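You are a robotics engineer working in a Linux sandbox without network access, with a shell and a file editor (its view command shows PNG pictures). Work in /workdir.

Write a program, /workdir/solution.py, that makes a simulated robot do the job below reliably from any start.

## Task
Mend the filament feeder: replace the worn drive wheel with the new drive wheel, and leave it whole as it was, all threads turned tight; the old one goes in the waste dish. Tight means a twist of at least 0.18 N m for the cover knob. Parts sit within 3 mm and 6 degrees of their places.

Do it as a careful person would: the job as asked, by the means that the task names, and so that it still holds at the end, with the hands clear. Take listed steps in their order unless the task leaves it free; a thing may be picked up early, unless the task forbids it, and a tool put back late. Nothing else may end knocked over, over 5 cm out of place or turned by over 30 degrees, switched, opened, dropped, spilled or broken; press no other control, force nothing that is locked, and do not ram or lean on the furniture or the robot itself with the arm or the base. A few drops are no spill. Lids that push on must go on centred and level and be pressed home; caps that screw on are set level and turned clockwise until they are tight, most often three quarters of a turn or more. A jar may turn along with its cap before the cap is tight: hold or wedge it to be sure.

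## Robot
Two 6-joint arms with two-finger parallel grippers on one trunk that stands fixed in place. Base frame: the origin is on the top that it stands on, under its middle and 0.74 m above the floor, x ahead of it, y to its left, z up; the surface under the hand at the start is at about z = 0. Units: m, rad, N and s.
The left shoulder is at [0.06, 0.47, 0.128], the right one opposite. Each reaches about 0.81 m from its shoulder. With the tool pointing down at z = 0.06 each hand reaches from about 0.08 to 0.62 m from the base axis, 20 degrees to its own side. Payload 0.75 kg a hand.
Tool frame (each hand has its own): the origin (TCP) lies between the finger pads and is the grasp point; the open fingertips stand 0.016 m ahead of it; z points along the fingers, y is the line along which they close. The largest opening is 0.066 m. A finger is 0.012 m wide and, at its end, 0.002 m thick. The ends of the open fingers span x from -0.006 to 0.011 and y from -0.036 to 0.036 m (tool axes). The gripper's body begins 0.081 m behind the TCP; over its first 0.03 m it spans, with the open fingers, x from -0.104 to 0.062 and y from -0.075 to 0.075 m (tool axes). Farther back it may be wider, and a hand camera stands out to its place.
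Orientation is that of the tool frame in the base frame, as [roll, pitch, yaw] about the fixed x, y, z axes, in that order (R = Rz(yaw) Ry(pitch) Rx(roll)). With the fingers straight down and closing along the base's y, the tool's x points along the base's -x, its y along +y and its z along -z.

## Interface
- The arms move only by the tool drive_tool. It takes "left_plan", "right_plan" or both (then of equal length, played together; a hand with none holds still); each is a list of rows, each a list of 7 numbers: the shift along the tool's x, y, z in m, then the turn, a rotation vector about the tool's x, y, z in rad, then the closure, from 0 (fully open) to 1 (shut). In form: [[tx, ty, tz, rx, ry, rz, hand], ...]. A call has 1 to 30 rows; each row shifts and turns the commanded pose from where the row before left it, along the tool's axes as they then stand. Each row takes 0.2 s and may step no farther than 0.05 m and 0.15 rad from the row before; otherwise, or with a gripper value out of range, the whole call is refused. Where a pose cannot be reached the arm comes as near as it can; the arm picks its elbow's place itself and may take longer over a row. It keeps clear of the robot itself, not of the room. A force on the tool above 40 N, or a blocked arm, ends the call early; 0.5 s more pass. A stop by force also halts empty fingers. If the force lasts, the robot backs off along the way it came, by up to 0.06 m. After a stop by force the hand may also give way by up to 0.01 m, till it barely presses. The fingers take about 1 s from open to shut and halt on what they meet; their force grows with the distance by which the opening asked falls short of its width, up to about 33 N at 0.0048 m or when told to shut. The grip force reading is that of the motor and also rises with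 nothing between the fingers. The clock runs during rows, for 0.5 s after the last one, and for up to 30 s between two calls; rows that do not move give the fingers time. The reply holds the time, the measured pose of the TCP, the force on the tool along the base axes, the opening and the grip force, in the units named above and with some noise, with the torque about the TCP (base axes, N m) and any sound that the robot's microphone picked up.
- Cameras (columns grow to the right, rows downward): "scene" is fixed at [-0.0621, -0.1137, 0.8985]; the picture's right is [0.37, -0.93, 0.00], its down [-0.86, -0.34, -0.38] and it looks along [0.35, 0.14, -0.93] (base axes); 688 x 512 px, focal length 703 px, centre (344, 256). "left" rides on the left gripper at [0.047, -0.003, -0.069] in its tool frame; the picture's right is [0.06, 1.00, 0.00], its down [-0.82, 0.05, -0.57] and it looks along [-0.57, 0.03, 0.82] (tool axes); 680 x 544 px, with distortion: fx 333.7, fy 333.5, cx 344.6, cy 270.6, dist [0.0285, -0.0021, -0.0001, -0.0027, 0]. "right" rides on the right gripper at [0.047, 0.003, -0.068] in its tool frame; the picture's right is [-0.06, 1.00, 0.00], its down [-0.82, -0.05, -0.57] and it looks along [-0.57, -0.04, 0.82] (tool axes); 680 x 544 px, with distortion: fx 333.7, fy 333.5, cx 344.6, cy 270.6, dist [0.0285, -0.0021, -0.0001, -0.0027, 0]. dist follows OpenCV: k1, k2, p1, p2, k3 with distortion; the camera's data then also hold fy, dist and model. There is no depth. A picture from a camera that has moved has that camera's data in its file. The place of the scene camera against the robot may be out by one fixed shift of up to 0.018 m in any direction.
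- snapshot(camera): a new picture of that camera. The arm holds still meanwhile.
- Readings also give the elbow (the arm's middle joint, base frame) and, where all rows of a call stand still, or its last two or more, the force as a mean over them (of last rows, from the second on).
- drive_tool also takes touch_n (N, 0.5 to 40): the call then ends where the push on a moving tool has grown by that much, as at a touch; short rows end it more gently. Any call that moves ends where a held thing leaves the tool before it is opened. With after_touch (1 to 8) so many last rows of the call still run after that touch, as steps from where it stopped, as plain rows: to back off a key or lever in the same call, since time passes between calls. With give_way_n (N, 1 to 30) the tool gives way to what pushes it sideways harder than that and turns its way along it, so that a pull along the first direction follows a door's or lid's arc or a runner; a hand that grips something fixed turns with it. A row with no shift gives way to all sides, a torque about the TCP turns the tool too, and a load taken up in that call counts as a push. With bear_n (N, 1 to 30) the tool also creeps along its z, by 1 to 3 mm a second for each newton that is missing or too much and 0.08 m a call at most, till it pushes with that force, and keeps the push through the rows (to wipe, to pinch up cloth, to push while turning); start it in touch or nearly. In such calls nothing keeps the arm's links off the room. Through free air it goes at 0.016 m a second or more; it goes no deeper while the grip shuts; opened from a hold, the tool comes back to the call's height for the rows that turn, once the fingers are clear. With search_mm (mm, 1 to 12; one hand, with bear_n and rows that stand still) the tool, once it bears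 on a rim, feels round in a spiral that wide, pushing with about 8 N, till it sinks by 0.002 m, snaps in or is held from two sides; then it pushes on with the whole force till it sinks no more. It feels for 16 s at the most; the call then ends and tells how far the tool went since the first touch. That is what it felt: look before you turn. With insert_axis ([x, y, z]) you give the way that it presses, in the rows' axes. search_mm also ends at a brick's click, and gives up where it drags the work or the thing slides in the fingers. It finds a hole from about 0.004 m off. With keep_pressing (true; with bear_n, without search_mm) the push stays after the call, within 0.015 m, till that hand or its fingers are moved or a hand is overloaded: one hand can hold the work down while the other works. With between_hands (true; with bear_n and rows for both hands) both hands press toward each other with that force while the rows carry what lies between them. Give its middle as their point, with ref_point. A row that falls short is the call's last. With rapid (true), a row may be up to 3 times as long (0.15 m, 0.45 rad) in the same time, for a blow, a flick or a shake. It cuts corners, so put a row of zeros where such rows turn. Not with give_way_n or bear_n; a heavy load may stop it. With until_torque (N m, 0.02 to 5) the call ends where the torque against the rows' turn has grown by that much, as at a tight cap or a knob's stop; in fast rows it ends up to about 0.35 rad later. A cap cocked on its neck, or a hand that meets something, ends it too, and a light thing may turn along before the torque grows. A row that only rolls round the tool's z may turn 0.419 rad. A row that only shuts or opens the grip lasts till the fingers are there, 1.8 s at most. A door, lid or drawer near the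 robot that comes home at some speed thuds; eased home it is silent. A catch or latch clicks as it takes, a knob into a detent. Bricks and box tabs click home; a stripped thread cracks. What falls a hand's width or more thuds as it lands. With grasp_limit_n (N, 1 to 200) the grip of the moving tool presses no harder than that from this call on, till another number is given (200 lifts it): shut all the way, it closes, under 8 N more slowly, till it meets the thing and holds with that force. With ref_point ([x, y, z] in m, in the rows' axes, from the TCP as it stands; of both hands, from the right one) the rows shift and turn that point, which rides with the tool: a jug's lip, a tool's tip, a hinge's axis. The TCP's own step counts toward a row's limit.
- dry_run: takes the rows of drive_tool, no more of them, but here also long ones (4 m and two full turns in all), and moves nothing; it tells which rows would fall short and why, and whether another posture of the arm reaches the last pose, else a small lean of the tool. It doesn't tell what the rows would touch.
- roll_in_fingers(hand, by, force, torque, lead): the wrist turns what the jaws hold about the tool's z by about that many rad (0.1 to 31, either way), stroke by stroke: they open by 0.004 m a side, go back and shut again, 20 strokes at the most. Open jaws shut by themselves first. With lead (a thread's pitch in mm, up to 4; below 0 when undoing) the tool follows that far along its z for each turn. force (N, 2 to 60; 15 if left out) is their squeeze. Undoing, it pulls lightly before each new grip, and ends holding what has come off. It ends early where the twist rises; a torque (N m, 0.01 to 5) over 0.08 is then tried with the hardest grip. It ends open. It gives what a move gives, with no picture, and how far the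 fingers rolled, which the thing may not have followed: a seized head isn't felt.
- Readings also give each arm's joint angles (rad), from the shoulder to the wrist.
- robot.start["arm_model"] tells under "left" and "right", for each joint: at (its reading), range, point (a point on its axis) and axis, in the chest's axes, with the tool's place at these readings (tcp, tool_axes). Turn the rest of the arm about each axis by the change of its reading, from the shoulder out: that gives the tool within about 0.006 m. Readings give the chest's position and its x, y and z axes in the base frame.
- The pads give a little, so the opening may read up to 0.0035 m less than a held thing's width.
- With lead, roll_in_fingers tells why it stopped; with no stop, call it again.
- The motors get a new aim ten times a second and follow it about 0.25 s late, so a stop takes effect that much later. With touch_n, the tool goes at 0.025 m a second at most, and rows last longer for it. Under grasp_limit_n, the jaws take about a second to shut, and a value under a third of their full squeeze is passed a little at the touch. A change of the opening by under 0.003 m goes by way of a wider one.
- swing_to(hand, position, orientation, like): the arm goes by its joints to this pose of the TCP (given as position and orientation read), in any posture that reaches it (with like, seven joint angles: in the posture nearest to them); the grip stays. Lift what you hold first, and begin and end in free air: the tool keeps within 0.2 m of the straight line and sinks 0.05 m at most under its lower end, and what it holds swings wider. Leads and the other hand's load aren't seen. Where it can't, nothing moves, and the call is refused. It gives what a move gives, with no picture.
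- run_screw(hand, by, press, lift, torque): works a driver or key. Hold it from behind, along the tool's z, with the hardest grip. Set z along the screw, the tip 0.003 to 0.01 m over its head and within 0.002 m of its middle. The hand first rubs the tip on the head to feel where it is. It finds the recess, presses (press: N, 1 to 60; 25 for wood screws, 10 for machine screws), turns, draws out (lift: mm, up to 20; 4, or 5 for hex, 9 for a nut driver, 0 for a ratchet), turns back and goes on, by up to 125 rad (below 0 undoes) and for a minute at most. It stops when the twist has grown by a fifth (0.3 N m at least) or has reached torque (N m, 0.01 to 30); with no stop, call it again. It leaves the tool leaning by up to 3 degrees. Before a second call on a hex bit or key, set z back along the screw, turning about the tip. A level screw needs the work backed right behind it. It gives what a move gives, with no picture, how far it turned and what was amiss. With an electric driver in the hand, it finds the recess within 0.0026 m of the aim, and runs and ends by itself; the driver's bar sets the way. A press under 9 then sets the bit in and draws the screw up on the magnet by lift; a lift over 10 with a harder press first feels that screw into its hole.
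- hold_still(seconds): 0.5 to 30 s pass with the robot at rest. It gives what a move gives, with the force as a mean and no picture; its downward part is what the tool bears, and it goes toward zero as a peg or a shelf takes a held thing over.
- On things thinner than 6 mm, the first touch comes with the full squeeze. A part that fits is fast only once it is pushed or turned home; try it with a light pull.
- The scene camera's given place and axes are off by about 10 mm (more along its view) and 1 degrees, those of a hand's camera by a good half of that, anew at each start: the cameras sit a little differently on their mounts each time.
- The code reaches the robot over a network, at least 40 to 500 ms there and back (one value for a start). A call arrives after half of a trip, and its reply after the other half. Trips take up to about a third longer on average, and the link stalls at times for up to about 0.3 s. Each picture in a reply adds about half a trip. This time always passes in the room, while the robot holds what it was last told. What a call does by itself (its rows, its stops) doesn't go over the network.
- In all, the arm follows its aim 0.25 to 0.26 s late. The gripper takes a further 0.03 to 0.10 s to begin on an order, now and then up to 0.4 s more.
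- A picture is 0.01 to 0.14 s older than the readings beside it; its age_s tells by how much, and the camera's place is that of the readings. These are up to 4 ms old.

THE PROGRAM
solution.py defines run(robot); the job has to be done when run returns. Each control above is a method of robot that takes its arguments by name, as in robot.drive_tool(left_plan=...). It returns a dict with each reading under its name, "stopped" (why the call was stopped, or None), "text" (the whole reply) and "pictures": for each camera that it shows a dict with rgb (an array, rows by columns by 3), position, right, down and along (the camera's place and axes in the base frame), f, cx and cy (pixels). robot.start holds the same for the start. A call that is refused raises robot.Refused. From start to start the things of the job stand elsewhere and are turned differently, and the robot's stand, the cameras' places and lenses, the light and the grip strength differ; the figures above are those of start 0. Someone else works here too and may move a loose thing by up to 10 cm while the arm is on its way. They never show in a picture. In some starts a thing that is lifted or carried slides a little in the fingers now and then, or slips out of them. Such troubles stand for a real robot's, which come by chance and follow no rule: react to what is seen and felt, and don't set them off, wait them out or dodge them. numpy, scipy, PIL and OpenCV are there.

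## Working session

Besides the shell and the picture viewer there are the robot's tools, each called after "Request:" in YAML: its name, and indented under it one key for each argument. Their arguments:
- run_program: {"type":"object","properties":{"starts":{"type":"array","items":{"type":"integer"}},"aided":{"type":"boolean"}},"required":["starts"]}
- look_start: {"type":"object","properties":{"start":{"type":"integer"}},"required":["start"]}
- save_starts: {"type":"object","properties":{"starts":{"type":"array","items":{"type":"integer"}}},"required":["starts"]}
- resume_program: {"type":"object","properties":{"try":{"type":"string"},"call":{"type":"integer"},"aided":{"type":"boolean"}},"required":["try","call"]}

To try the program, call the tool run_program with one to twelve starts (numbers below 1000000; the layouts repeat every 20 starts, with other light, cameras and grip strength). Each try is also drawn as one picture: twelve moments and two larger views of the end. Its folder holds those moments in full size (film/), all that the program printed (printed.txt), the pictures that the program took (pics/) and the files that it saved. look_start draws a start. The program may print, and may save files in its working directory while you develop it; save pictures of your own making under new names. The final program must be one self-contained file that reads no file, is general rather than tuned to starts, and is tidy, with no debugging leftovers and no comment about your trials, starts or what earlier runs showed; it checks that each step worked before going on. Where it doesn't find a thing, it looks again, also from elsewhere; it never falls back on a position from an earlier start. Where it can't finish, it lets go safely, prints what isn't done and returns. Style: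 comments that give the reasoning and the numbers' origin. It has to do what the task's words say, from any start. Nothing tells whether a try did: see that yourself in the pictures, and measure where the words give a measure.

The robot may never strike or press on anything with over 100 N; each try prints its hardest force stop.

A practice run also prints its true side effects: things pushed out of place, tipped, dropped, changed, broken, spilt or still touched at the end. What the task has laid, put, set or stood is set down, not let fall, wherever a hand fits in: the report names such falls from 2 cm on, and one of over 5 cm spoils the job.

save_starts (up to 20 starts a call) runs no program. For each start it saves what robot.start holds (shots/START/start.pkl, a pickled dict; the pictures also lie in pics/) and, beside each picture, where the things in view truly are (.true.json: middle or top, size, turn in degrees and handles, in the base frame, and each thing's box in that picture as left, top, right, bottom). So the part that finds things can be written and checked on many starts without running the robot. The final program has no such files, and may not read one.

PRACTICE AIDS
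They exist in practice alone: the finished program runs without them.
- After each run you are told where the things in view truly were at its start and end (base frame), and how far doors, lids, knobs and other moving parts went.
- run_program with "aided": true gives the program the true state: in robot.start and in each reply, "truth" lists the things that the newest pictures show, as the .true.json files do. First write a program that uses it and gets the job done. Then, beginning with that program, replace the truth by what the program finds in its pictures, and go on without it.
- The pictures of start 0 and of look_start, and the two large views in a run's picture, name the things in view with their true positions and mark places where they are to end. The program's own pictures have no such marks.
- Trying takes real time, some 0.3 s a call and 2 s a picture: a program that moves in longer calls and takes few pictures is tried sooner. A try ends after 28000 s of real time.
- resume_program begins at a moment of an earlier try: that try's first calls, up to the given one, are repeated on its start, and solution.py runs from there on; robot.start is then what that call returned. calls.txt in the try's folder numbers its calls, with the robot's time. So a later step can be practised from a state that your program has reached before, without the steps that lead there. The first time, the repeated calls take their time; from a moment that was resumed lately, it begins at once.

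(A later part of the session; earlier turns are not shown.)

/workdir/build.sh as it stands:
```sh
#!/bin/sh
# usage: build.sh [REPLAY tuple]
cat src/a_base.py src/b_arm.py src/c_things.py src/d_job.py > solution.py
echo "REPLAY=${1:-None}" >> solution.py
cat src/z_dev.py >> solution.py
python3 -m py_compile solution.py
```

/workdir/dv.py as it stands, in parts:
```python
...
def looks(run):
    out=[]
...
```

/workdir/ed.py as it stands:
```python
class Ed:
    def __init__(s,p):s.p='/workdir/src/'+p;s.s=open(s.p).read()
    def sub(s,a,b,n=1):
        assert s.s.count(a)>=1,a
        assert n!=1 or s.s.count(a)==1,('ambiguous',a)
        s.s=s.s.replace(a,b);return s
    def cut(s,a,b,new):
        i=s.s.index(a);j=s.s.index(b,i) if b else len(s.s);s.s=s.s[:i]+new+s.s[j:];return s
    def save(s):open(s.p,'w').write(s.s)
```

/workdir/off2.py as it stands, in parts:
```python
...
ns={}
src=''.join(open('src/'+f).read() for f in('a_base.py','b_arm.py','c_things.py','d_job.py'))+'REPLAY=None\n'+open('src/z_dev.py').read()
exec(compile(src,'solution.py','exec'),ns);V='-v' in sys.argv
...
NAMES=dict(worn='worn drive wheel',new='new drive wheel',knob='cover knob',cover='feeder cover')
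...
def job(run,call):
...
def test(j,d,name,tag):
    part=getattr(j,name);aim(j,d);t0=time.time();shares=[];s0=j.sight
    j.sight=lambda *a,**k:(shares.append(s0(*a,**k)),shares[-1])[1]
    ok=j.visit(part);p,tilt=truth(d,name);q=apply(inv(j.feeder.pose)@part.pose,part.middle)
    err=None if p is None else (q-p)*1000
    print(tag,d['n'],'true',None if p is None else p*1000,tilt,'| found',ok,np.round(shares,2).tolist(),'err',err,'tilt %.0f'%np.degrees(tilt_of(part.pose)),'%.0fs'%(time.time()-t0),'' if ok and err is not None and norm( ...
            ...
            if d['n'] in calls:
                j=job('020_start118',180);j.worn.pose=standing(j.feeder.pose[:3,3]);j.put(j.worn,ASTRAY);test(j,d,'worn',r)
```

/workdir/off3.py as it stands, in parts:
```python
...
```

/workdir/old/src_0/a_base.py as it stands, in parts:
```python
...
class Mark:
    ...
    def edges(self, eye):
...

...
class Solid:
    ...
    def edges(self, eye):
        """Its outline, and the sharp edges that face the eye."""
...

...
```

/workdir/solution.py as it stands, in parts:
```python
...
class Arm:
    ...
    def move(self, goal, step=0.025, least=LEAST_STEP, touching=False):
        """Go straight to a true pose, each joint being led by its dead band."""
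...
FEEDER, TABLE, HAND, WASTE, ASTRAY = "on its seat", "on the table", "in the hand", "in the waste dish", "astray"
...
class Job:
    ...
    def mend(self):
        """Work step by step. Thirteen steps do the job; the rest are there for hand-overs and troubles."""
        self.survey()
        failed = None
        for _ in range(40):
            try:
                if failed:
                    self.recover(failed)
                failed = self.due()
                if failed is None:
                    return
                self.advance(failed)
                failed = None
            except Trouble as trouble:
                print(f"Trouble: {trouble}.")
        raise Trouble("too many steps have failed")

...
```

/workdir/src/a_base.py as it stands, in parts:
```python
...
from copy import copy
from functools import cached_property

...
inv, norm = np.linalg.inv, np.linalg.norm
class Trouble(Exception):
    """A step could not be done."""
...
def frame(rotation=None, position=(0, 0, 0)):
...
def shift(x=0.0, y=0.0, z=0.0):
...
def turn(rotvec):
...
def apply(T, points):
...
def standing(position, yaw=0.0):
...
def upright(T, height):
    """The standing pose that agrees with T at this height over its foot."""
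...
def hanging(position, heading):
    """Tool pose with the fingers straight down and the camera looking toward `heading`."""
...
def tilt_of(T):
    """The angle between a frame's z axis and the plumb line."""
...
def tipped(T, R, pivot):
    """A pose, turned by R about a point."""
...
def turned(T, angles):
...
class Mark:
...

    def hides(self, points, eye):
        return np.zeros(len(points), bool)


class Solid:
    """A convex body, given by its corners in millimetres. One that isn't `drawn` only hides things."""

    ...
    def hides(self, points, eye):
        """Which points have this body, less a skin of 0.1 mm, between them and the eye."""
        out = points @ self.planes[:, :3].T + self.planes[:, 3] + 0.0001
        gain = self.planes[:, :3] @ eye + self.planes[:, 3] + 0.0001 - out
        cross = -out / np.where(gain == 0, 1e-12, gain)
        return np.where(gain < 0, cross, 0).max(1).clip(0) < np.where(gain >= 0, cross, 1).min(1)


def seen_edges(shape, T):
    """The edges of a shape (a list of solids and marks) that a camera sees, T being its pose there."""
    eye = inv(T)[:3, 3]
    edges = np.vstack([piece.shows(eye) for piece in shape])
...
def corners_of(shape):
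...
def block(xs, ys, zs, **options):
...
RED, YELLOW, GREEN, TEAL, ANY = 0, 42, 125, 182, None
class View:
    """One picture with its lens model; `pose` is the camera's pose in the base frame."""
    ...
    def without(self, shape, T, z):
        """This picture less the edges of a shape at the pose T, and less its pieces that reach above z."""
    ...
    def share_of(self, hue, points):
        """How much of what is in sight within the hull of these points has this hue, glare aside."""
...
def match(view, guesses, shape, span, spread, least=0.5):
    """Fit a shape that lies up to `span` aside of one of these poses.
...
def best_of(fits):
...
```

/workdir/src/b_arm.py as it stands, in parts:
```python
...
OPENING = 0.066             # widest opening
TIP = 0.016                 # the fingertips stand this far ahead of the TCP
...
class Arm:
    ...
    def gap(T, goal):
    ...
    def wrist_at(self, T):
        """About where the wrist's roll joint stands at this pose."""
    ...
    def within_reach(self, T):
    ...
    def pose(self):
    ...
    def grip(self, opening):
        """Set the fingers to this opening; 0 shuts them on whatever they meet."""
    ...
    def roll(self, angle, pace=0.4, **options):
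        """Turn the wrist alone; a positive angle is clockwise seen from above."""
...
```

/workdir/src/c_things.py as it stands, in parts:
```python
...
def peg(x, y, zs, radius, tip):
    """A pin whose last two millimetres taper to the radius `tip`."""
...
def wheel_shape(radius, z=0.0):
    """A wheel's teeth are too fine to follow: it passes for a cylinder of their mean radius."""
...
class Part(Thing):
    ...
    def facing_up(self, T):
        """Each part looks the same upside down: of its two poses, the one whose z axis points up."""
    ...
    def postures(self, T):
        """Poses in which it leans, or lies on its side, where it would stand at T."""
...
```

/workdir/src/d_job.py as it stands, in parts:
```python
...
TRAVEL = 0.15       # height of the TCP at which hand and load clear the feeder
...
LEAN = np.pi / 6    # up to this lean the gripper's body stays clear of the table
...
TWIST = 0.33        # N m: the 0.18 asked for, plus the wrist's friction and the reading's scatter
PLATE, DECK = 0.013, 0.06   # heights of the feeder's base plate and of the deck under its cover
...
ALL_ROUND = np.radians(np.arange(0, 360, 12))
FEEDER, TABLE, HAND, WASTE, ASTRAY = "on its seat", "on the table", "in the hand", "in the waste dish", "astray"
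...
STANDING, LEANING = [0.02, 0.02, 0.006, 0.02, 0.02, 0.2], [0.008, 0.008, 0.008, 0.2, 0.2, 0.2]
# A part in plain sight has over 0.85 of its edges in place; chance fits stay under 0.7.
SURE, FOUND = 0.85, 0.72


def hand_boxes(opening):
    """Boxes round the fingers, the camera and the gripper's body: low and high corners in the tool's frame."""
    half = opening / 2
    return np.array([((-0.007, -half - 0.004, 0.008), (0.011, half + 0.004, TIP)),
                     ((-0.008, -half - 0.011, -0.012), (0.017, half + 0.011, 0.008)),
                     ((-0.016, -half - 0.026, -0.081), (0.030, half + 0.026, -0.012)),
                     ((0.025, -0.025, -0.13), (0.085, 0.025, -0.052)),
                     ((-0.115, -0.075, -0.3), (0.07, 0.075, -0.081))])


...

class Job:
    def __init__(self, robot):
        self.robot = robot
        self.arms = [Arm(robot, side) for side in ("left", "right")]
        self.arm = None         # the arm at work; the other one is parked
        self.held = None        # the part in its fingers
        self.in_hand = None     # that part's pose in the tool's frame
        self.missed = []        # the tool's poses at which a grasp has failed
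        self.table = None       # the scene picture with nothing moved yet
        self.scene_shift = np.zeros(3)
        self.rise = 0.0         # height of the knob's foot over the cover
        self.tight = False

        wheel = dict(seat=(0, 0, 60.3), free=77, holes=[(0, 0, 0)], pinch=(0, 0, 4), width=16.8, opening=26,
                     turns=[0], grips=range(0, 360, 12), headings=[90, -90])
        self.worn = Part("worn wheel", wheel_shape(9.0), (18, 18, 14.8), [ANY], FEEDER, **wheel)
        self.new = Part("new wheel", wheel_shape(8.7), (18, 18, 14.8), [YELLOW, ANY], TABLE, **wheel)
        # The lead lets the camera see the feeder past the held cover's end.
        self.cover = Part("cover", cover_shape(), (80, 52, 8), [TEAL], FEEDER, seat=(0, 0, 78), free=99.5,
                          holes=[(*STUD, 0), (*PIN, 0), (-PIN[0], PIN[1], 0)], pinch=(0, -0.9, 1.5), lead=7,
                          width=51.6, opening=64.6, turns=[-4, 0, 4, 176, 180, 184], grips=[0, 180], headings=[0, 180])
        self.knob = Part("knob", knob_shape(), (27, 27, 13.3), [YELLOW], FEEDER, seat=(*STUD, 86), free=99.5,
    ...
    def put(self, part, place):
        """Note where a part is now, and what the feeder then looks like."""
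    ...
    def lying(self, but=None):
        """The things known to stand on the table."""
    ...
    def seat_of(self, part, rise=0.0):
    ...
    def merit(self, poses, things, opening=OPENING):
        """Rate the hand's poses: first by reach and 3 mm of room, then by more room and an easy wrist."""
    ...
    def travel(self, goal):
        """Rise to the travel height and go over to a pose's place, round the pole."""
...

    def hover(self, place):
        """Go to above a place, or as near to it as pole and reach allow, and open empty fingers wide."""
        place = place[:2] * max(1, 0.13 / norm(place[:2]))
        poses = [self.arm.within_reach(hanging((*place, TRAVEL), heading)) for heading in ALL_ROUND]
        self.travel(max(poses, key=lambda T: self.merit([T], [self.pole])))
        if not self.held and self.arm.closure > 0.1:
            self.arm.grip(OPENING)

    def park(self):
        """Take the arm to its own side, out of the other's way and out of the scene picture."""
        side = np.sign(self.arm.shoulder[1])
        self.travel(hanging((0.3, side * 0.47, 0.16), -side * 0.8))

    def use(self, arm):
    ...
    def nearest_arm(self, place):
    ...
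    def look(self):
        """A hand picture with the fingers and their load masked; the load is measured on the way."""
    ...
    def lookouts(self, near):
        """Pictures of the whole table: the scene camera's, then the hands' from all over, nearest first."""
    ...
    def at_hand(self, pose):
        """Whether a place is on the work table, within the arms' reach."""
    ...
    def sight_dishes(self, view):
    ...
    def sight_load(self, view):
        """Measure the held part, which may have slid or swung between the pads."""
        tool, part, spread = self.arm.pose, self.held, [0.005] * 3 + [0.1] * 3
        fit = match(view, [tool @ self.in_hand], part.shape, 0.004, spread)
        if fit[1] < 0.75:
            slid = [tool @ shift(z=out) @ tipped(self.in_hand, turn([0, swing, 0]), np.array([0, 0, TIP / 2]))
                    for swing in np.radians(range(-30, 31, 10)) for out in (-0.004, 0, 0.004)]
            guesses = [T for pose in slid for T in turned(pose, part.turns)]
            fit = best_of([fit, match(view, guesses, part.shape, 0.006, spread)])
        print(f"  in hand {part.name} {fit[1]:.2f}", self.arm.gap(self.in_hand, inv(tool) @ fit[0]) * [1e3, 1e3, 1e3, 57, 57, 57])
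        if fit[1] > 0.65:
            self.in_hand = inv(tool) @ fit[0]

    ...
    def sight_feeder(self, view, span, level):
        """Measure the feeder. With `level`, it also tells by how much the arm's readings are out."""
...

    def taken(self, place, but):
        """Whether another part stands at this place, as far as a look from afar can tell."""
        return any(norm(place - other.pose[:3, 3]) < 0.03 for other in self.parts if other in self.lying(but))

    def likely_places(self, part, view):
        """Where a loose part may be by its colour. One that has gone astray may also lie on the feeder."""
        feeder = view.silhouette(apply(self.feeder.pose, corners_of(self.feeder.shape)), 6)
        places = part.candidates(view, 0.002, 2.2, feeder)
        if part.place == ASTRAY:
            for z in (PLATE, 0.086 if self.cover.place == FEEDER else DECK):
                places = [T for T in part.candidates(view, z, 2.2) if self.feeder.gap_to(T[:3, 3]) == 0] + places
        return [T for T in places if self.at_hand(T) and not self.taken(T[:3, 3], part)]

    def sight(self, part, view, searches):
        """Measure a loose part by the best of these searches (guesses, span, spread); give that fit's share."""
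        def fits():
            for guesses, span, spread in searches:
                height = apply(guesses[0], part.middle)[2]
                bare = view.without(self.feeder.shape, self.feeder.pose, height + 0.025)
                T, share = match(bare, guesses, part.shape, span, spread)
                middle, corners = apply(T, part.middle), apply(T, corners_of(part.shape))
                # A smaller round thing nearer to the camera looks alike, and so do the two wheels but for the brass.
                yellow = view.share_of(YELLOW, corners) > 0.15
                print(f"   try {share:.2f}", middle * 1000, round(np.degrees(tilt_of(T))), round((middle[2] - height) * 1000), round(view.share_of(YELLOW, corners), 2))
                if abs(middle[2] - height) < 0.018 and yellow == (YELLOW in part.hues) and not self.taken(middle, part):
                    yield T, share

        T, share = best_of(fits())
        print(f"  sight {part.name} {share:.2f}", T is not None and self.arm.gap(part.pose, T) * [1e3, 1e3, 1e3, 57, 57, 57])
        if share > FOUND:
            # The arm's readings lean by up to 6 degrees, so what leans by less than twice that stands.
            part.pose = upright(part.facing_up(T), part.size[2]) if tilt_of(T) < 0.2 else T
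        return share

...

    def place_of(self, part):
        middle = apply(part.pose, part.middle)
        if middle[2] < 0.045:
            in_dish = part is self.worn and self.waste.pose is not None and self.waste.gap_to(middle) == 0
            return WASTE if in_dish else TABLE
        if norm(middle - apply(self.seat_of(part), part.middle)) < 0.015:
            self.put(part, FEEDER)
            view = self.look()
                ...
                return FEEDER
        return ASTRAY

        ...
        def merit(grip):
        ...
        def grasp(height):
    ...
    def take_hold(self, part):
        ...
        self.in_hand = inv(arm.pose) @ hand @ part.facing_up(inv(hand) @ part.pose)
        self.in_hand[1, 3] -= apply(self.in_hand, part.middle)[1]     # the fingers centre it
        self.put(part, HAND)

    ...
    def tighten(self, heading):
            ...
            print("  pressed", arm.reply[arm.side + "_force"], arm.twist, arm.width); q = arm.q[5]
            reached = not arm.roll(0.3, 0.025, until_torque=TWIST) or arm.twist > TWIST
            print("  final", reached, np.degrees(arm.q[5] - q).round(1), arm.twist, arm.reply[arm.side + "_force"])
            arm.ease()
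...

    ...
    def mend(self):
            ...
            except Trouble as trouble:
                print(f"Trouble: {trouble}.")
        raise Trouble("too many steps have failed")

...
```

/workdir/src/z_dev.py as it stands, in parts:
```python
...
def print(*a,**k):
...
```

View /workdir/my/a.png

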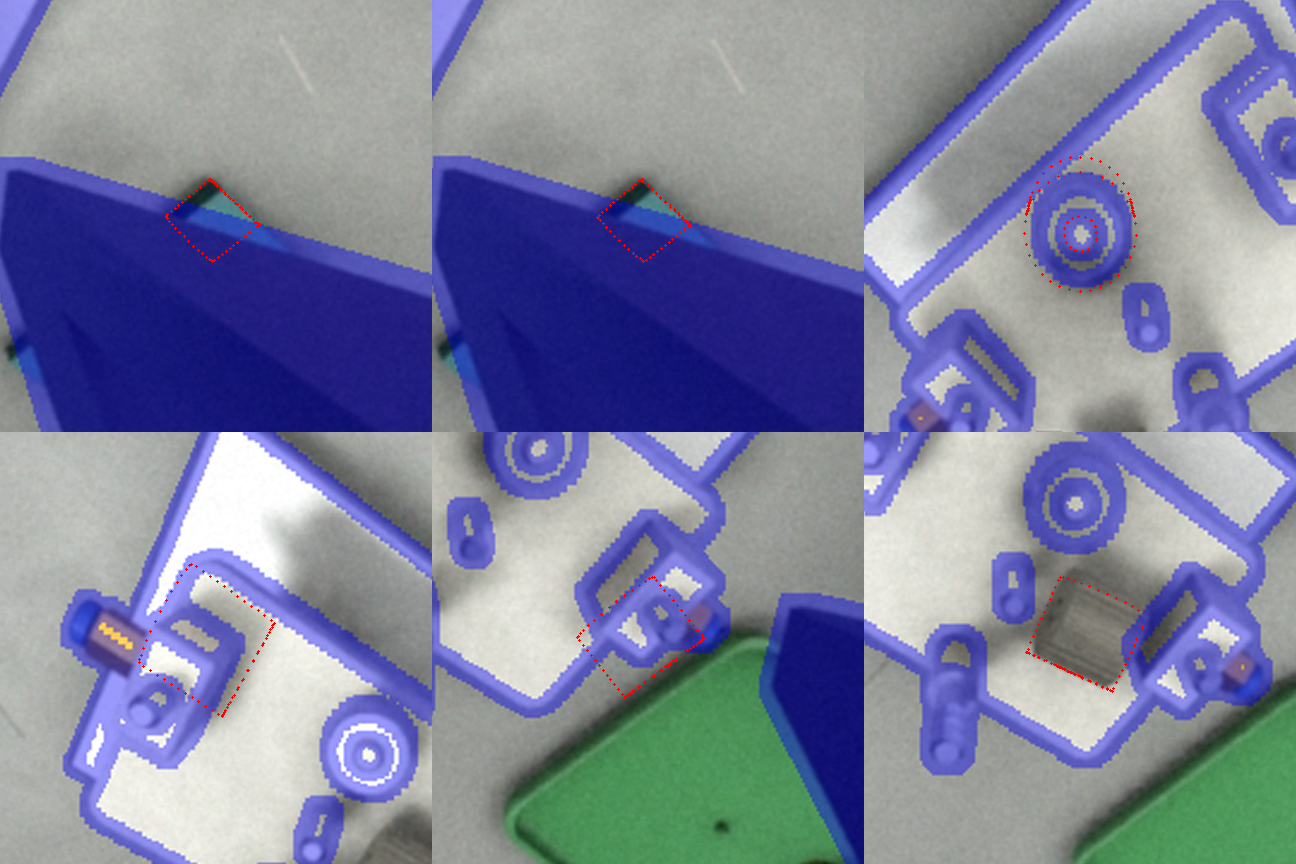

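```bash
cd /workdir && python3 - <<'EOF'
from ed import Ed
Ed('a_base.py').sub("from functools import cached_property","from functools import cache, cached_property").sub('''    def hides(self, points, eye):
        return np.zeros(len(points), bool)
''','''    def hides(self, points, eye):
        return np.zeros(len(points), bool)

    def gap_to(self, points):
        return np.inf
''').sub('''        return np.where(gain < 0, cross, 0).max(1).clip(0) < np.where(gain >= 0, cross, 1).min(1)
''','''        return np.where(gain < 0, cross, 0).max(1).clip(0) < np.where(gain >= 0, cross, 1).min(1)

    def gap_to(self, points):
        """How far the nearest of these points lies outside, at the least."""
        return (points @ self.planes[:, :3].T + self.planes[:, 3]).max(-1).min()
''').save()
e=Ed('d_job.py')
e.cut("def hand_boxes(opening):","class Job:",'''@cache
def hand_shape(opening):
    """Bodies round the fingers, the camera and the gripper itself, in the tool's frame."""
    fingers = [(x, side * (500 * opening + thick), z) for side in (-1, 1)
               for z, xs, thick in ((16, (-6, 11), 3), (-81, (-20, 34), 33)) for x in xs]
    return [Solid(fingers), block((25, 85), (-25, 25), (-130, -52)), block((-115, 70), (-75, 75), (-300, -81))]


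def clearance(poses, things, opening=OPENING):
    """The least distance between the hand, at any of these poses, and these things."""
    points = np.vstack([apply(thing.pose, piece.edges[::2, :3]) for thing in things for piece in thing.shape])
    return min(body.gap_to(apply(inv(T), points)) for T in poses for body in hand_shape(opening))


''')
e.cut("    def taken(self, place, but):","    def likely_places",'''    def has_room(self, part, T):
        """Whether a part can be at this pose: not in another part's place, nor in the feeder but on its own peg."""
        middle = apply(T, part.middle)
        if any(other.gap_to(middle) < 0.012 for other in self.parts if other in self.lying(but=part)):
            return False
        local = apply(inv(self.feeder.pose), middle)
        return norm((local - part.seat)[:2]) < 0.008 or min(piece.gap_to(local) for piece in self.feeder.shape) > 0.002

''')
e.sub("self.at_hand(T) and not self.taken(T[:3, 3], part)]","self.at_hand(T) and self.has_room(part, T)]")
e.sub("and not self.taken(middle, part):","and self.has_room(part, T):")
e.sub("T, share = match(bare, guesses, part.shape, span, spread)","T, share = match(bare, guesses, part.shape, span, spread, 0.65)")
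e.save()
EOF
python3 off2.py | cut -c1-130
```

```text
021 187 true [-12.6   0.8  69. ] 90 | found True [0.62, 0.98] err [-0.7  0.4  1.3] tilt 89 5s 
021 189 true [-12.6   0.8  69. ] 90 | found True [0.65, 0.92] err [-0.2 -1.6  4.1] tilt 90 4s 
021 191 true [-12.6   0.8  69. ] 90 | found True [0.58, 0.95] err [-0.3  0.3  0.2] tilt 90 4s 
022 187 true [ 0.2 -2.2 80. ] 24 | found True [0.6, 0.93] err [ 0.1 -0.7 -1.2] tilt 24 4s 
022 189 true [ 0.2 -2.2 80. ] 24 | found True [0.59, 0.79] err [ 2.2 -1.9 -3.6] tilt 16 4s 
022 191 true [ 0.2 -2.2 80. ] 24 | found True [0.68, 0.99] err [-0.5 -0.5 -0.8] tilt 25 5s 
023 187 true [17.  23.3 68. ] 180 | found True [0.95] err [ 0.  -0.3 -0.2] tilt 0 2s 
023 189 true [17.  23.3 68. ] 180 | found True [0.71, 0.78] err [-34.6  -7.3  -0.1] tilt 83 6s WRONG
023 191 true [17.  23.3 68. ] 180 | found True [0.89] err [-0.  -0.3 -0.3] tilt 0 2s 
024 187 true [18.8 17.2 69. ] 90 | found True [0.68, 0.91] err [-0.7 -0.4  1.5] tilt 90 7s 
024 189 true [18.8 17.2 69. ] 90 | found True [0.64, 0.78] err [-83.8 107.1 -55.3] tilt 56 8s WRONG
024 191 true [18.8 17.2 69. ] 90 | found True [0.58, 0.95] err [-0.2 -0.3  1.1] tilt 90 6s 
025 187 true [-23.3 -22.9  69. ] 90 | found True [0.6, 0.86] err [-0.2  3.9 -0.2] tilt 81 8s 
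025 189 true [-23.3 -22.9  69. ] 90 | found True [0.59, 0.86] err [-1.1  0.3  0.3] tilt 87 8s 
025 191 true [-23.3 -22.9  69. ] 90 | found True [0.62, 1.0] err [-0.2  0.4  0.9] tilt 89 7s 
026 187 true [-16.  -18.3  69. ] 90 | found True [0.54, 0.82] err [-0.1  5.7 -1.2] tilt 80 7s 
026 189 true [-16.  -18.3  69. ] 90 | found True [0.71, 0.83] err [-1.3  3.4  3.3] tilt 84 6s 
026 191 true [-16.  -18.3  69. ] 90 | found True [0.57, 0.92] err [-0.7  0.7  0.9] tilt 90 6s 
029 189 true [-1.1  2.6 80. ] 24 | found True [0.62, 0.91] err [ 0.4 -0.9 -1.4] tilt 24 7s 
030 189 true [19.3 -0.3 69. ] 90 | found True [0.63, 0.91] err [-1.1  0.   0.7] tilt 90 7s 
030 194 true [19.3 -0.3 69. ] 90 | found True [0.49, 0.87] err [-0.7 -0.4 -0.6] tilt 90 7s 
030 208 true [19.3 -0.3 69. ] 90 | found True [0.51, 0.88] err [-0.3 -2.1 -0.3] tilt 62 7s 
031 189 true [-13.8  -7.4  69. ] 90 | found True [0.6, 0.97] err [-1.2  0.2  1.9] tilt 87 7s 
031 204 true [-12.3 -25.2  69. ] 92 | found True [0.61, 0.75] err [48.9 18.9  3.3] tilt 57 7s WRONG
032 189 true [17.7  9.  69. ] 90 | found True [0.65, 0.97] err [-1.  -0.1  0.4] tilt 90 7s 
032 194 true [17.7  9.  69. ] 90 | found True [0.53, 0.74] err [ -8.5 -10.8   2.4] tilt 84 7s WRONG
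032 197 true [17.7  9.  69. ] 90 | found True [0.53, 0.95] err [-0.8 -0.3 -0.4] tilt 89 6s 
033 189 true [14.7  1.6 69. ] 90 | found True [0.58, 0.81] err [-0.4 -0.2  0.8] tilt 90 6s 
033 199 true [16.   1.9 69. ] 90 | found True [0.56, 0.91] err [-0.2 -0.8  2.6] tilt 68 6s 
```

```bash
cd /workdir && cat > mc1.py <<'EOF'
from off2 import *
j=job('020_start118',180);j.put(j.worn,ASTRAY);w=j.worn;rng=np.random.default_rng(0);F=j.feeder.pose
pts=np.vstack([w.shape[0].edges[:,:3],w.middle]);res=[]
while len(res)<150:
    x,y=rng.normal(size=2)*[.018,.015]
    if abs(x)>.038 or not -.026<y<.028: continue
    T=standing((x,y,.069),rng.uniform(0,6.3))@frame(turn([np.pi/2,0,0]))@shift(z=-.0074)
    P=apply(T,pts)
    if min(p.gap_to(P) for p in j.feeder.shape[3:])<0 or norm(np.array([x,y])-[0,.0188])<.0155: continue
    w.pose=F@T;out=[]
    for op in (.026,.022):
        w.opening=op
        side=max(clearance([G,G@shift(z=-.04)],[j.feeder],op) for h in w.grips for l in (0,-.5,.5,-1,1) for G in [w.grasp(w.pose,h,LEAN*l)] if tilt_of(G)<LEAN+.1)
        P2=w.pose@tipped(np.eye(4),turn([np.pi/2,0,0]),w.middle)
        end=max(clearance([G,G@shift(z=-.04)],[j.feeder],op-.003) for h in (0,np.pi) for l in (0,-.5,.5,-1,1) for G in [w.grasp(P2,h,LEAN*l)])
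        out+=[side,end]
    res.append(out)
res=np.array(res)*1000
for k,n in ((0,26),(2,22)):
    for lim in (1.5,0,-1.5): print(n,lim,'side ok %.2f'%(res[:,k]>lim).mean(),'either %.2f'%(res[:,k:k+2].max(1)>lim).mean())
EOF
python3 mc1.py
```

```text
26 1.5 side ok 0.27 either 0.35
26 0 side ok 0.53 either 0.67
26 -1.5 side ok 0.71 either 0.84
22 1.5 side ok 0.35 either 0.43
22 0 side ok 0.61 either 0.73
22 -1.5 side ok 0.78 either 0.90
```

```bash
cd /workdir && python3 - <<'EOF'
from ed import Ed
e=Ed('d_job.py')
e.sub('''# A part in plain sight has over 0.85 of its edges in place; chance fits stay under 0.7.
SURE, FOUND = 0.85, 0.72''','''# A part in plain sight has over 0.85 of its edges in place. Chance fits stay under 0.8 in a wide
# search, and under 0.7 near one pose.
SURE, LIKELY, FOUND = 0.85, 0.8, 0.7''')
e.sub("width=16.8, opening=26","width=16.8, opening=24")
e.sub('''        self.table = None       # the scene''','''        self.failures = 0       # how many looks and steps have failed
        self.table = None       # the scene''')
e.cut("    def hover(self, place):","    def park(self):",'''    def hover(self, place):
        """Go to above a place, or as near to it as pole and reach allow, and open empty fingers wide.

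        After a failure the camera looks from another side.
        """
        arm, wrist = self.arm, (0, 1.5, -1.5)[self.failures % 3]
        place = place[:2] * max(1, 0.13 / norm(place[:2]))
        poses = [arm.within_reach(hanging((*place, TRAVEL), heading)) for heading in ALL_ROUND]
        self.travel(max(poses, key=lambda T: self.merit([T], [self.pole]) - 0.005 * abs(arm.wrist_at(T) - wrist)))
        if not self.held and arm.closure > 0.1:
            arm.grip(OPENING)

''')
e.sub("for swing in np.radians(range(-30, 31, 10))","for swing in np.radians(range(-90, 91, 10))")
e.cut("    def sight(self, part, view, searches):","    def place_of(self, part):",'''    def sight(self, part, view, searches, enough):
        """Measure a loose part by the best of these searches (guesses, span, spread); tell whether it was found."""
        def fits():
            for guesses, span, spread in searches:
                height = apply(guesses[0], part.middle)[2]
                bare = view.without(self.feeder.shape, self.feeder.pose, height + 0.025)
                T, share = match(bare, guesses, part.shape, span, spread, 0.65)
                # A smaller round thing nearer to the camera looks alike, and so do the two wheels but for the brass.
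                risen = apply(T, part.middle)[2] - height
                yellow = view.share_of(YELLOW, apply(T, corners_of(part.shape))) > 0.15
                print(f"   try {share:.2f}", apply(T, part.middle) * 1000, round(np.degrees(tilt_of(T))), round(risen * 1000), round(view.share_of(YELLOW, apply(T, corners_of(part.shape))), 2)) if share > 0.65 else 0
                if abs(risen) < 0.018 and yellow == (YELLOW in part.hues) and self.has_room(part, T):
                    yield T, share

        T, share = best_of(fits())
        print(f"  sight {part.name} {share:.2f}", T is not None and self.arm.gap(part.pose, T) * [1e3, 1e3, 1e3, 57, 57, 57])
        if share > enough:
            # The arm's readings lean by up to 6 degrees, so what leans by less than twice that stands.
            part.pose = upright(part.facing_up(T), part.size[2]) if tilt_of(T) < 0.2 else T
        return share > enough

    def by_feeder(self, part):
        return part.place == ASTRAY and self.feeder.gap_to(part.pose[:3, 3]) < 0.03

    def look_at(self, part):
        """A hand picture. The feeder is measured first if the part may lie on it."""
        view, before = self.look(), self.feeder.pose
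        if self.by_feeder(part) and self.sight_feeder(view, 0.025, True):
            part.pose = self.feeder.pose @ inv(before) @ part.pose
        return view

    def follow(self, part, span):
        """Measure a loose part afresh near its last pose."""
        view, spread = self.look_at(part), STANDING if tilt_of(part.pose) < 0.01 else LEANING
        if not self.sight(part, view, [([part.pose], span, spread)], FOUND):
            raise Trouble(f"the {part.name} is not where it was")

    def visit(self, part):
        """Look for a loose part from above its last place; tell whether it was found."""
        self.hover(part.pose[:3, 3])
        view = self.look_at(part)
        self.sight_dishes(view)
        places = self.likely_places(part, view)[:8] + [upright(part.facing_up(part.pose), 0)]
        if self.by_feeder(part):
            places += [self.seat_of(part)]
            if ANY in part.hues:    # a wheel's colour is lost among the shadows there: try the whole deck
                places += [self.feeder.pose @ shift(0.016 * x, 0.017 * y, DECK) for x in range(-2, 3) for y in (-1, 0, 1)]
        stands = [(turned(T, part.turns), 0.008, STANDING) for T in places]
        leans = [(part.postures(T), 0.008, LEANING) for T in places]
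        return self.sight(part, view, stands, SURE) or self.sight(part, view, stands + leans, LIKELY)

    def seek(self, part):
        """Find a loose part, and note what kind of place it is in."""
        def places():
            yield from [part.pose] * 3 * (part.pose is not None)
            for view in self.lookouts((self.feeder if part.pose is None else part).pose[:3, 3]):
                for pose in self.likely_places(part, view)[:2]:
                    self.use(self.nearest_arm(pose[:3, 3]))
                    yield pose

        for part.pose in places():
            if self.visit(part):
                part.pose = part.facing_up(part.pose)
                return self.put(part, self.place_of(part))
            self.failures += 1
        raise Trouble(f"the {part.name} was not found")

''')
e.sub('''        self.in_hand[1, 3] -= apply(self.in_hand, part.middle)[1]     # the fingers centre it
''','''        # The fingers centre it, and since they hold it, it is near their tips.
        middle = apply(self.in_hand, part.middle)
        tips = middle.clip([-part.lead - 0.006, 0, 0.005], [-part.lead + 0.006, 0, TIP + 0.002])
        self.in_hand = shift(*tips - middle) @ self.in_hand
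''')
e.sub('''            reached = not arm.roll(0.3, 0.025, until_torque=TWIST) or arm.twist > TWIST
''','''            # Pads that start on a crest slip by up to 20 degrees before they lie flat and catch.
            reached = not arm.roll(0.55, 0.025, until_torque=TWIST)
''')
e.sub('''                print(f"Trouble: {trouble}.")
''','''                self.failures += 1
                print(f"Trouble: {trouble}.")
''')
e.save()
EOF
sed -i 's/j.sight=lambda \*a,\*\*k:(shares.append(s0(\*a,\*\*k)),shares\[-1\])\[1\]/pass/' off2.py
python3 tm.py 0 8 19; for s in 300 301 302 303 307 308 310 311 312 313 316 318; do grep -A12 -E "STEP (knob|cover|new wheel) on the table" runs/034_start$s/dev.txt | grep -E "STEP|sight" | awk '/STEP/{f=1;next} f{for(i=1;i<=NF;i++) if($i ~ /^[01]\.[0-9][0-9]$/){printf "%s ",$i;break}; f=0}'; echo -n "| min follow "; grep -E "  sight" runs/034_start$s/dev.txt | grep -oE " [01]\.[0-9]{2} " | sort | head -4 | tr '\n' ' '; echo; done
```

```text
0 calls 430 time 595 turns 6.0 {'new': [-0.0, -1.0, 60.0], 'cover': [0.0, 1.0, 78.0], 'knob': [0.0, -20.0, 86.0]} worn [-1.  2.  4.] pole 0.027 []
8 calls 516 time 683 turns 6.0 {'new': [0.0, 0.0, 60.0], 'cover': [-0.0, 1.0, 78.0], 'knob': [0.0, -20.0, 86.0]} worn [2. 0. 4.] pole 0.002 []
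19 calls 445 time 608 turns 6.0 {'new': [0.0, -0.0, 60.0], 'cover': [-0.0, 0.0, 78.0], 'knob': [-0.0, -20.0, 86.0]} worn [1. 0. 4.] pole 0.053 []
0.00 0.99 1.00 0.98 | min follow  0.00   0.00   0.00   0.00  
0.99 0.98 0.99 0.97 | min follow  0.03   0.05   0.06   0.06  
0.98 1.00 0.99 | min follow  0.01   0.03   0.05   0.06  
1.00 1.00 0.97 | min follow  0.01   0.02   0.02   0.02  
0.99 0.92 0.96 | min follow  0.03   0.05   0.06   0.06  
0.99 0.97 0.98 | min follow  0.04   0.05   0.08   0.09  
0.00 0.00 0.00 1.00 0.99 0.98 | min follow  0.00   0.00   0.00   0.00  
1.00 0.99 1.00 0.99 | min follow  0.02   0.02   0.02   0.03  
0.99 1.00 0.85 1.00 0.98 | min follow  0.01   0.01   0.01   0.02  
0.98 0.99 1.00 1.00 1.00 0.99 0.98 | min follow  0.00   0.01   0.01   0.01  
0.87 0.70 0.73 0.00 0.97 1.00 | min follow  0.00   0.00   0.01   0.02  
0.96 0.96 1.00 | min follow  0.01   0.02   0.02   0.04  
```

```bash
cd /workdir && cat > off4.py <<'EOF'
"""yellow share of every true wheel in hand pictures of aided runs"""
from off2 import *
import re
out=[]
for r in sorted(glob.glob('runs/034*'))+sorted(glob.glob('runs/027*')):
    L={d['n']:d for d in looks(r[5:])}
    try: txt=open(r+'/dev.txt').read()
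    except: txt=open(r+'/printed.txt').read()
    res={'new':[],'worn':[]}
    for m in re.finditer(r'\[(\d+)\]    try ([01]\.\d+) \[([^\]]*)\] (\d+) (-?\d+) (True|False)',txt):
        n,share,p=int(m[1]),float(m[2]),np.array(m[3].split(),float)/1000
        if share<.85 or int(m[4])>5 or n not in L: continue
        d=L[n]
        for k in res:
            t=d['truth'].get(NAMES[k])
            if t and norm(np.array(t['centre'])-p)<.025:
                v=View(d['pic']);v.pose=d['pose']@d['mount']
                res[k].append((round(v.share_of(YELLOW,p+corners_of(wheel_shape(8.7,-7.4))),2),n))
    if res['new'] or res['worn']: print(r[5:],'new',sorted(set(res['new']))[:4],'worn',sorted(set(res['worn']))[-2:])
EOF
python3 off4.py 2>&1 | sed 's/np.float64//g'
```

```text
034_start300 new [((0.56), 214), ((0.57), 217), ((0.58), 210), ((0.65), 221)] worn [((0.0), 206)]
034_start301 new [((0.9), 226), ((0.9), 228), ((0.91), 222), ((0.91), 230)] worn [((0.0), 218)]
034_start302 new [((0.91), 209), ((0.91), 213), ((0.93), 215), ((0.94), 217)] worn [((0.0), 205)]
034_start303 new [((0.92), 226), ((0.93), 226), ((0.94), 230), ((0.95), 232)] worn [((0.0), 154), ((0.0), 222)]
034_start307 new [((0.93), 212), ((0.94), 216), ((0.97), 218), ((0.98), 220)] worn [((0.0), 208)]
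034_start308 new [((0.91), 290), ((0.95), 294), ((0.95), 296), ((0.95), 298)] worn [((0.0), 286)]
034_start310 new [((0.3), 216), ((0.61), 249), ((0.64), 247), ((0.76), 245)] worn [((0.0), 198)]
034_start311 new [((0.9), 198), ((0.91), 198), ((0.91), 224), ((0.93), 229)] worn [((0.0), 194)]
034_start312 new [((0.93), 209), ((0.95), 213), ((0.96), 215), ((0.97), 217)] worn [((0.0), 205)]
034_start313 new [((0.87), 283), ((0.9), 273), ((0.9), 317), ((0.9), 322)] worn [((0.0), 170), ((0.0), 239)]
034_start316 new [((0.36), 288), ((0.37), 288), ((0.61), 292), ((0.62), 292)] worn [((0.0), 209)]
034_start318 new [((0.63), 215), ((0.65), 213), ((0.7), 211), ((0.84), 207)] worn [((0.0), 203)]
```

```bash
cd /workdir && cat > stress.py <<'EOF'

_adv2=Job.advance
_DROPPED=set()
_RNG=np.random.default_rng(int.from_bytes(_os.urandom(4),'big'))
def _stress(self,part):
    key=(part.name,self.new.place==FEEDER)
    if part.place==HAND and key not in _DROPPED:
        _DROPPED.add(key)
        if _RNG.random()<(0.9 if 'wheel' in part.name else 0.55):
            arm=self.arm;up=_RNG.uniform(0,max(0.02,TRAVEL-arm.pose[2,3]));off=_RNG.normal(size=2)*0.002
            arm.move(arm.within_reach(shift(*off,up)@arm.pose));print('DROP',part.name,(arm.pose@self.in_hand)[:3,3]*1000)
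            arm.grip(min(OPENING,part.width+0.005));arm.width=0
            raise Trouble('test drop')
    return _adv2(self,part)
Job.advance=_stress
EOF
./build.sh && sed -i 's/for _ in range(40):/for _ in range(60):/' solution.py && cat stress.py >> solution.py && python3 -m py_compile solution.py
```

```text
(no output)
```

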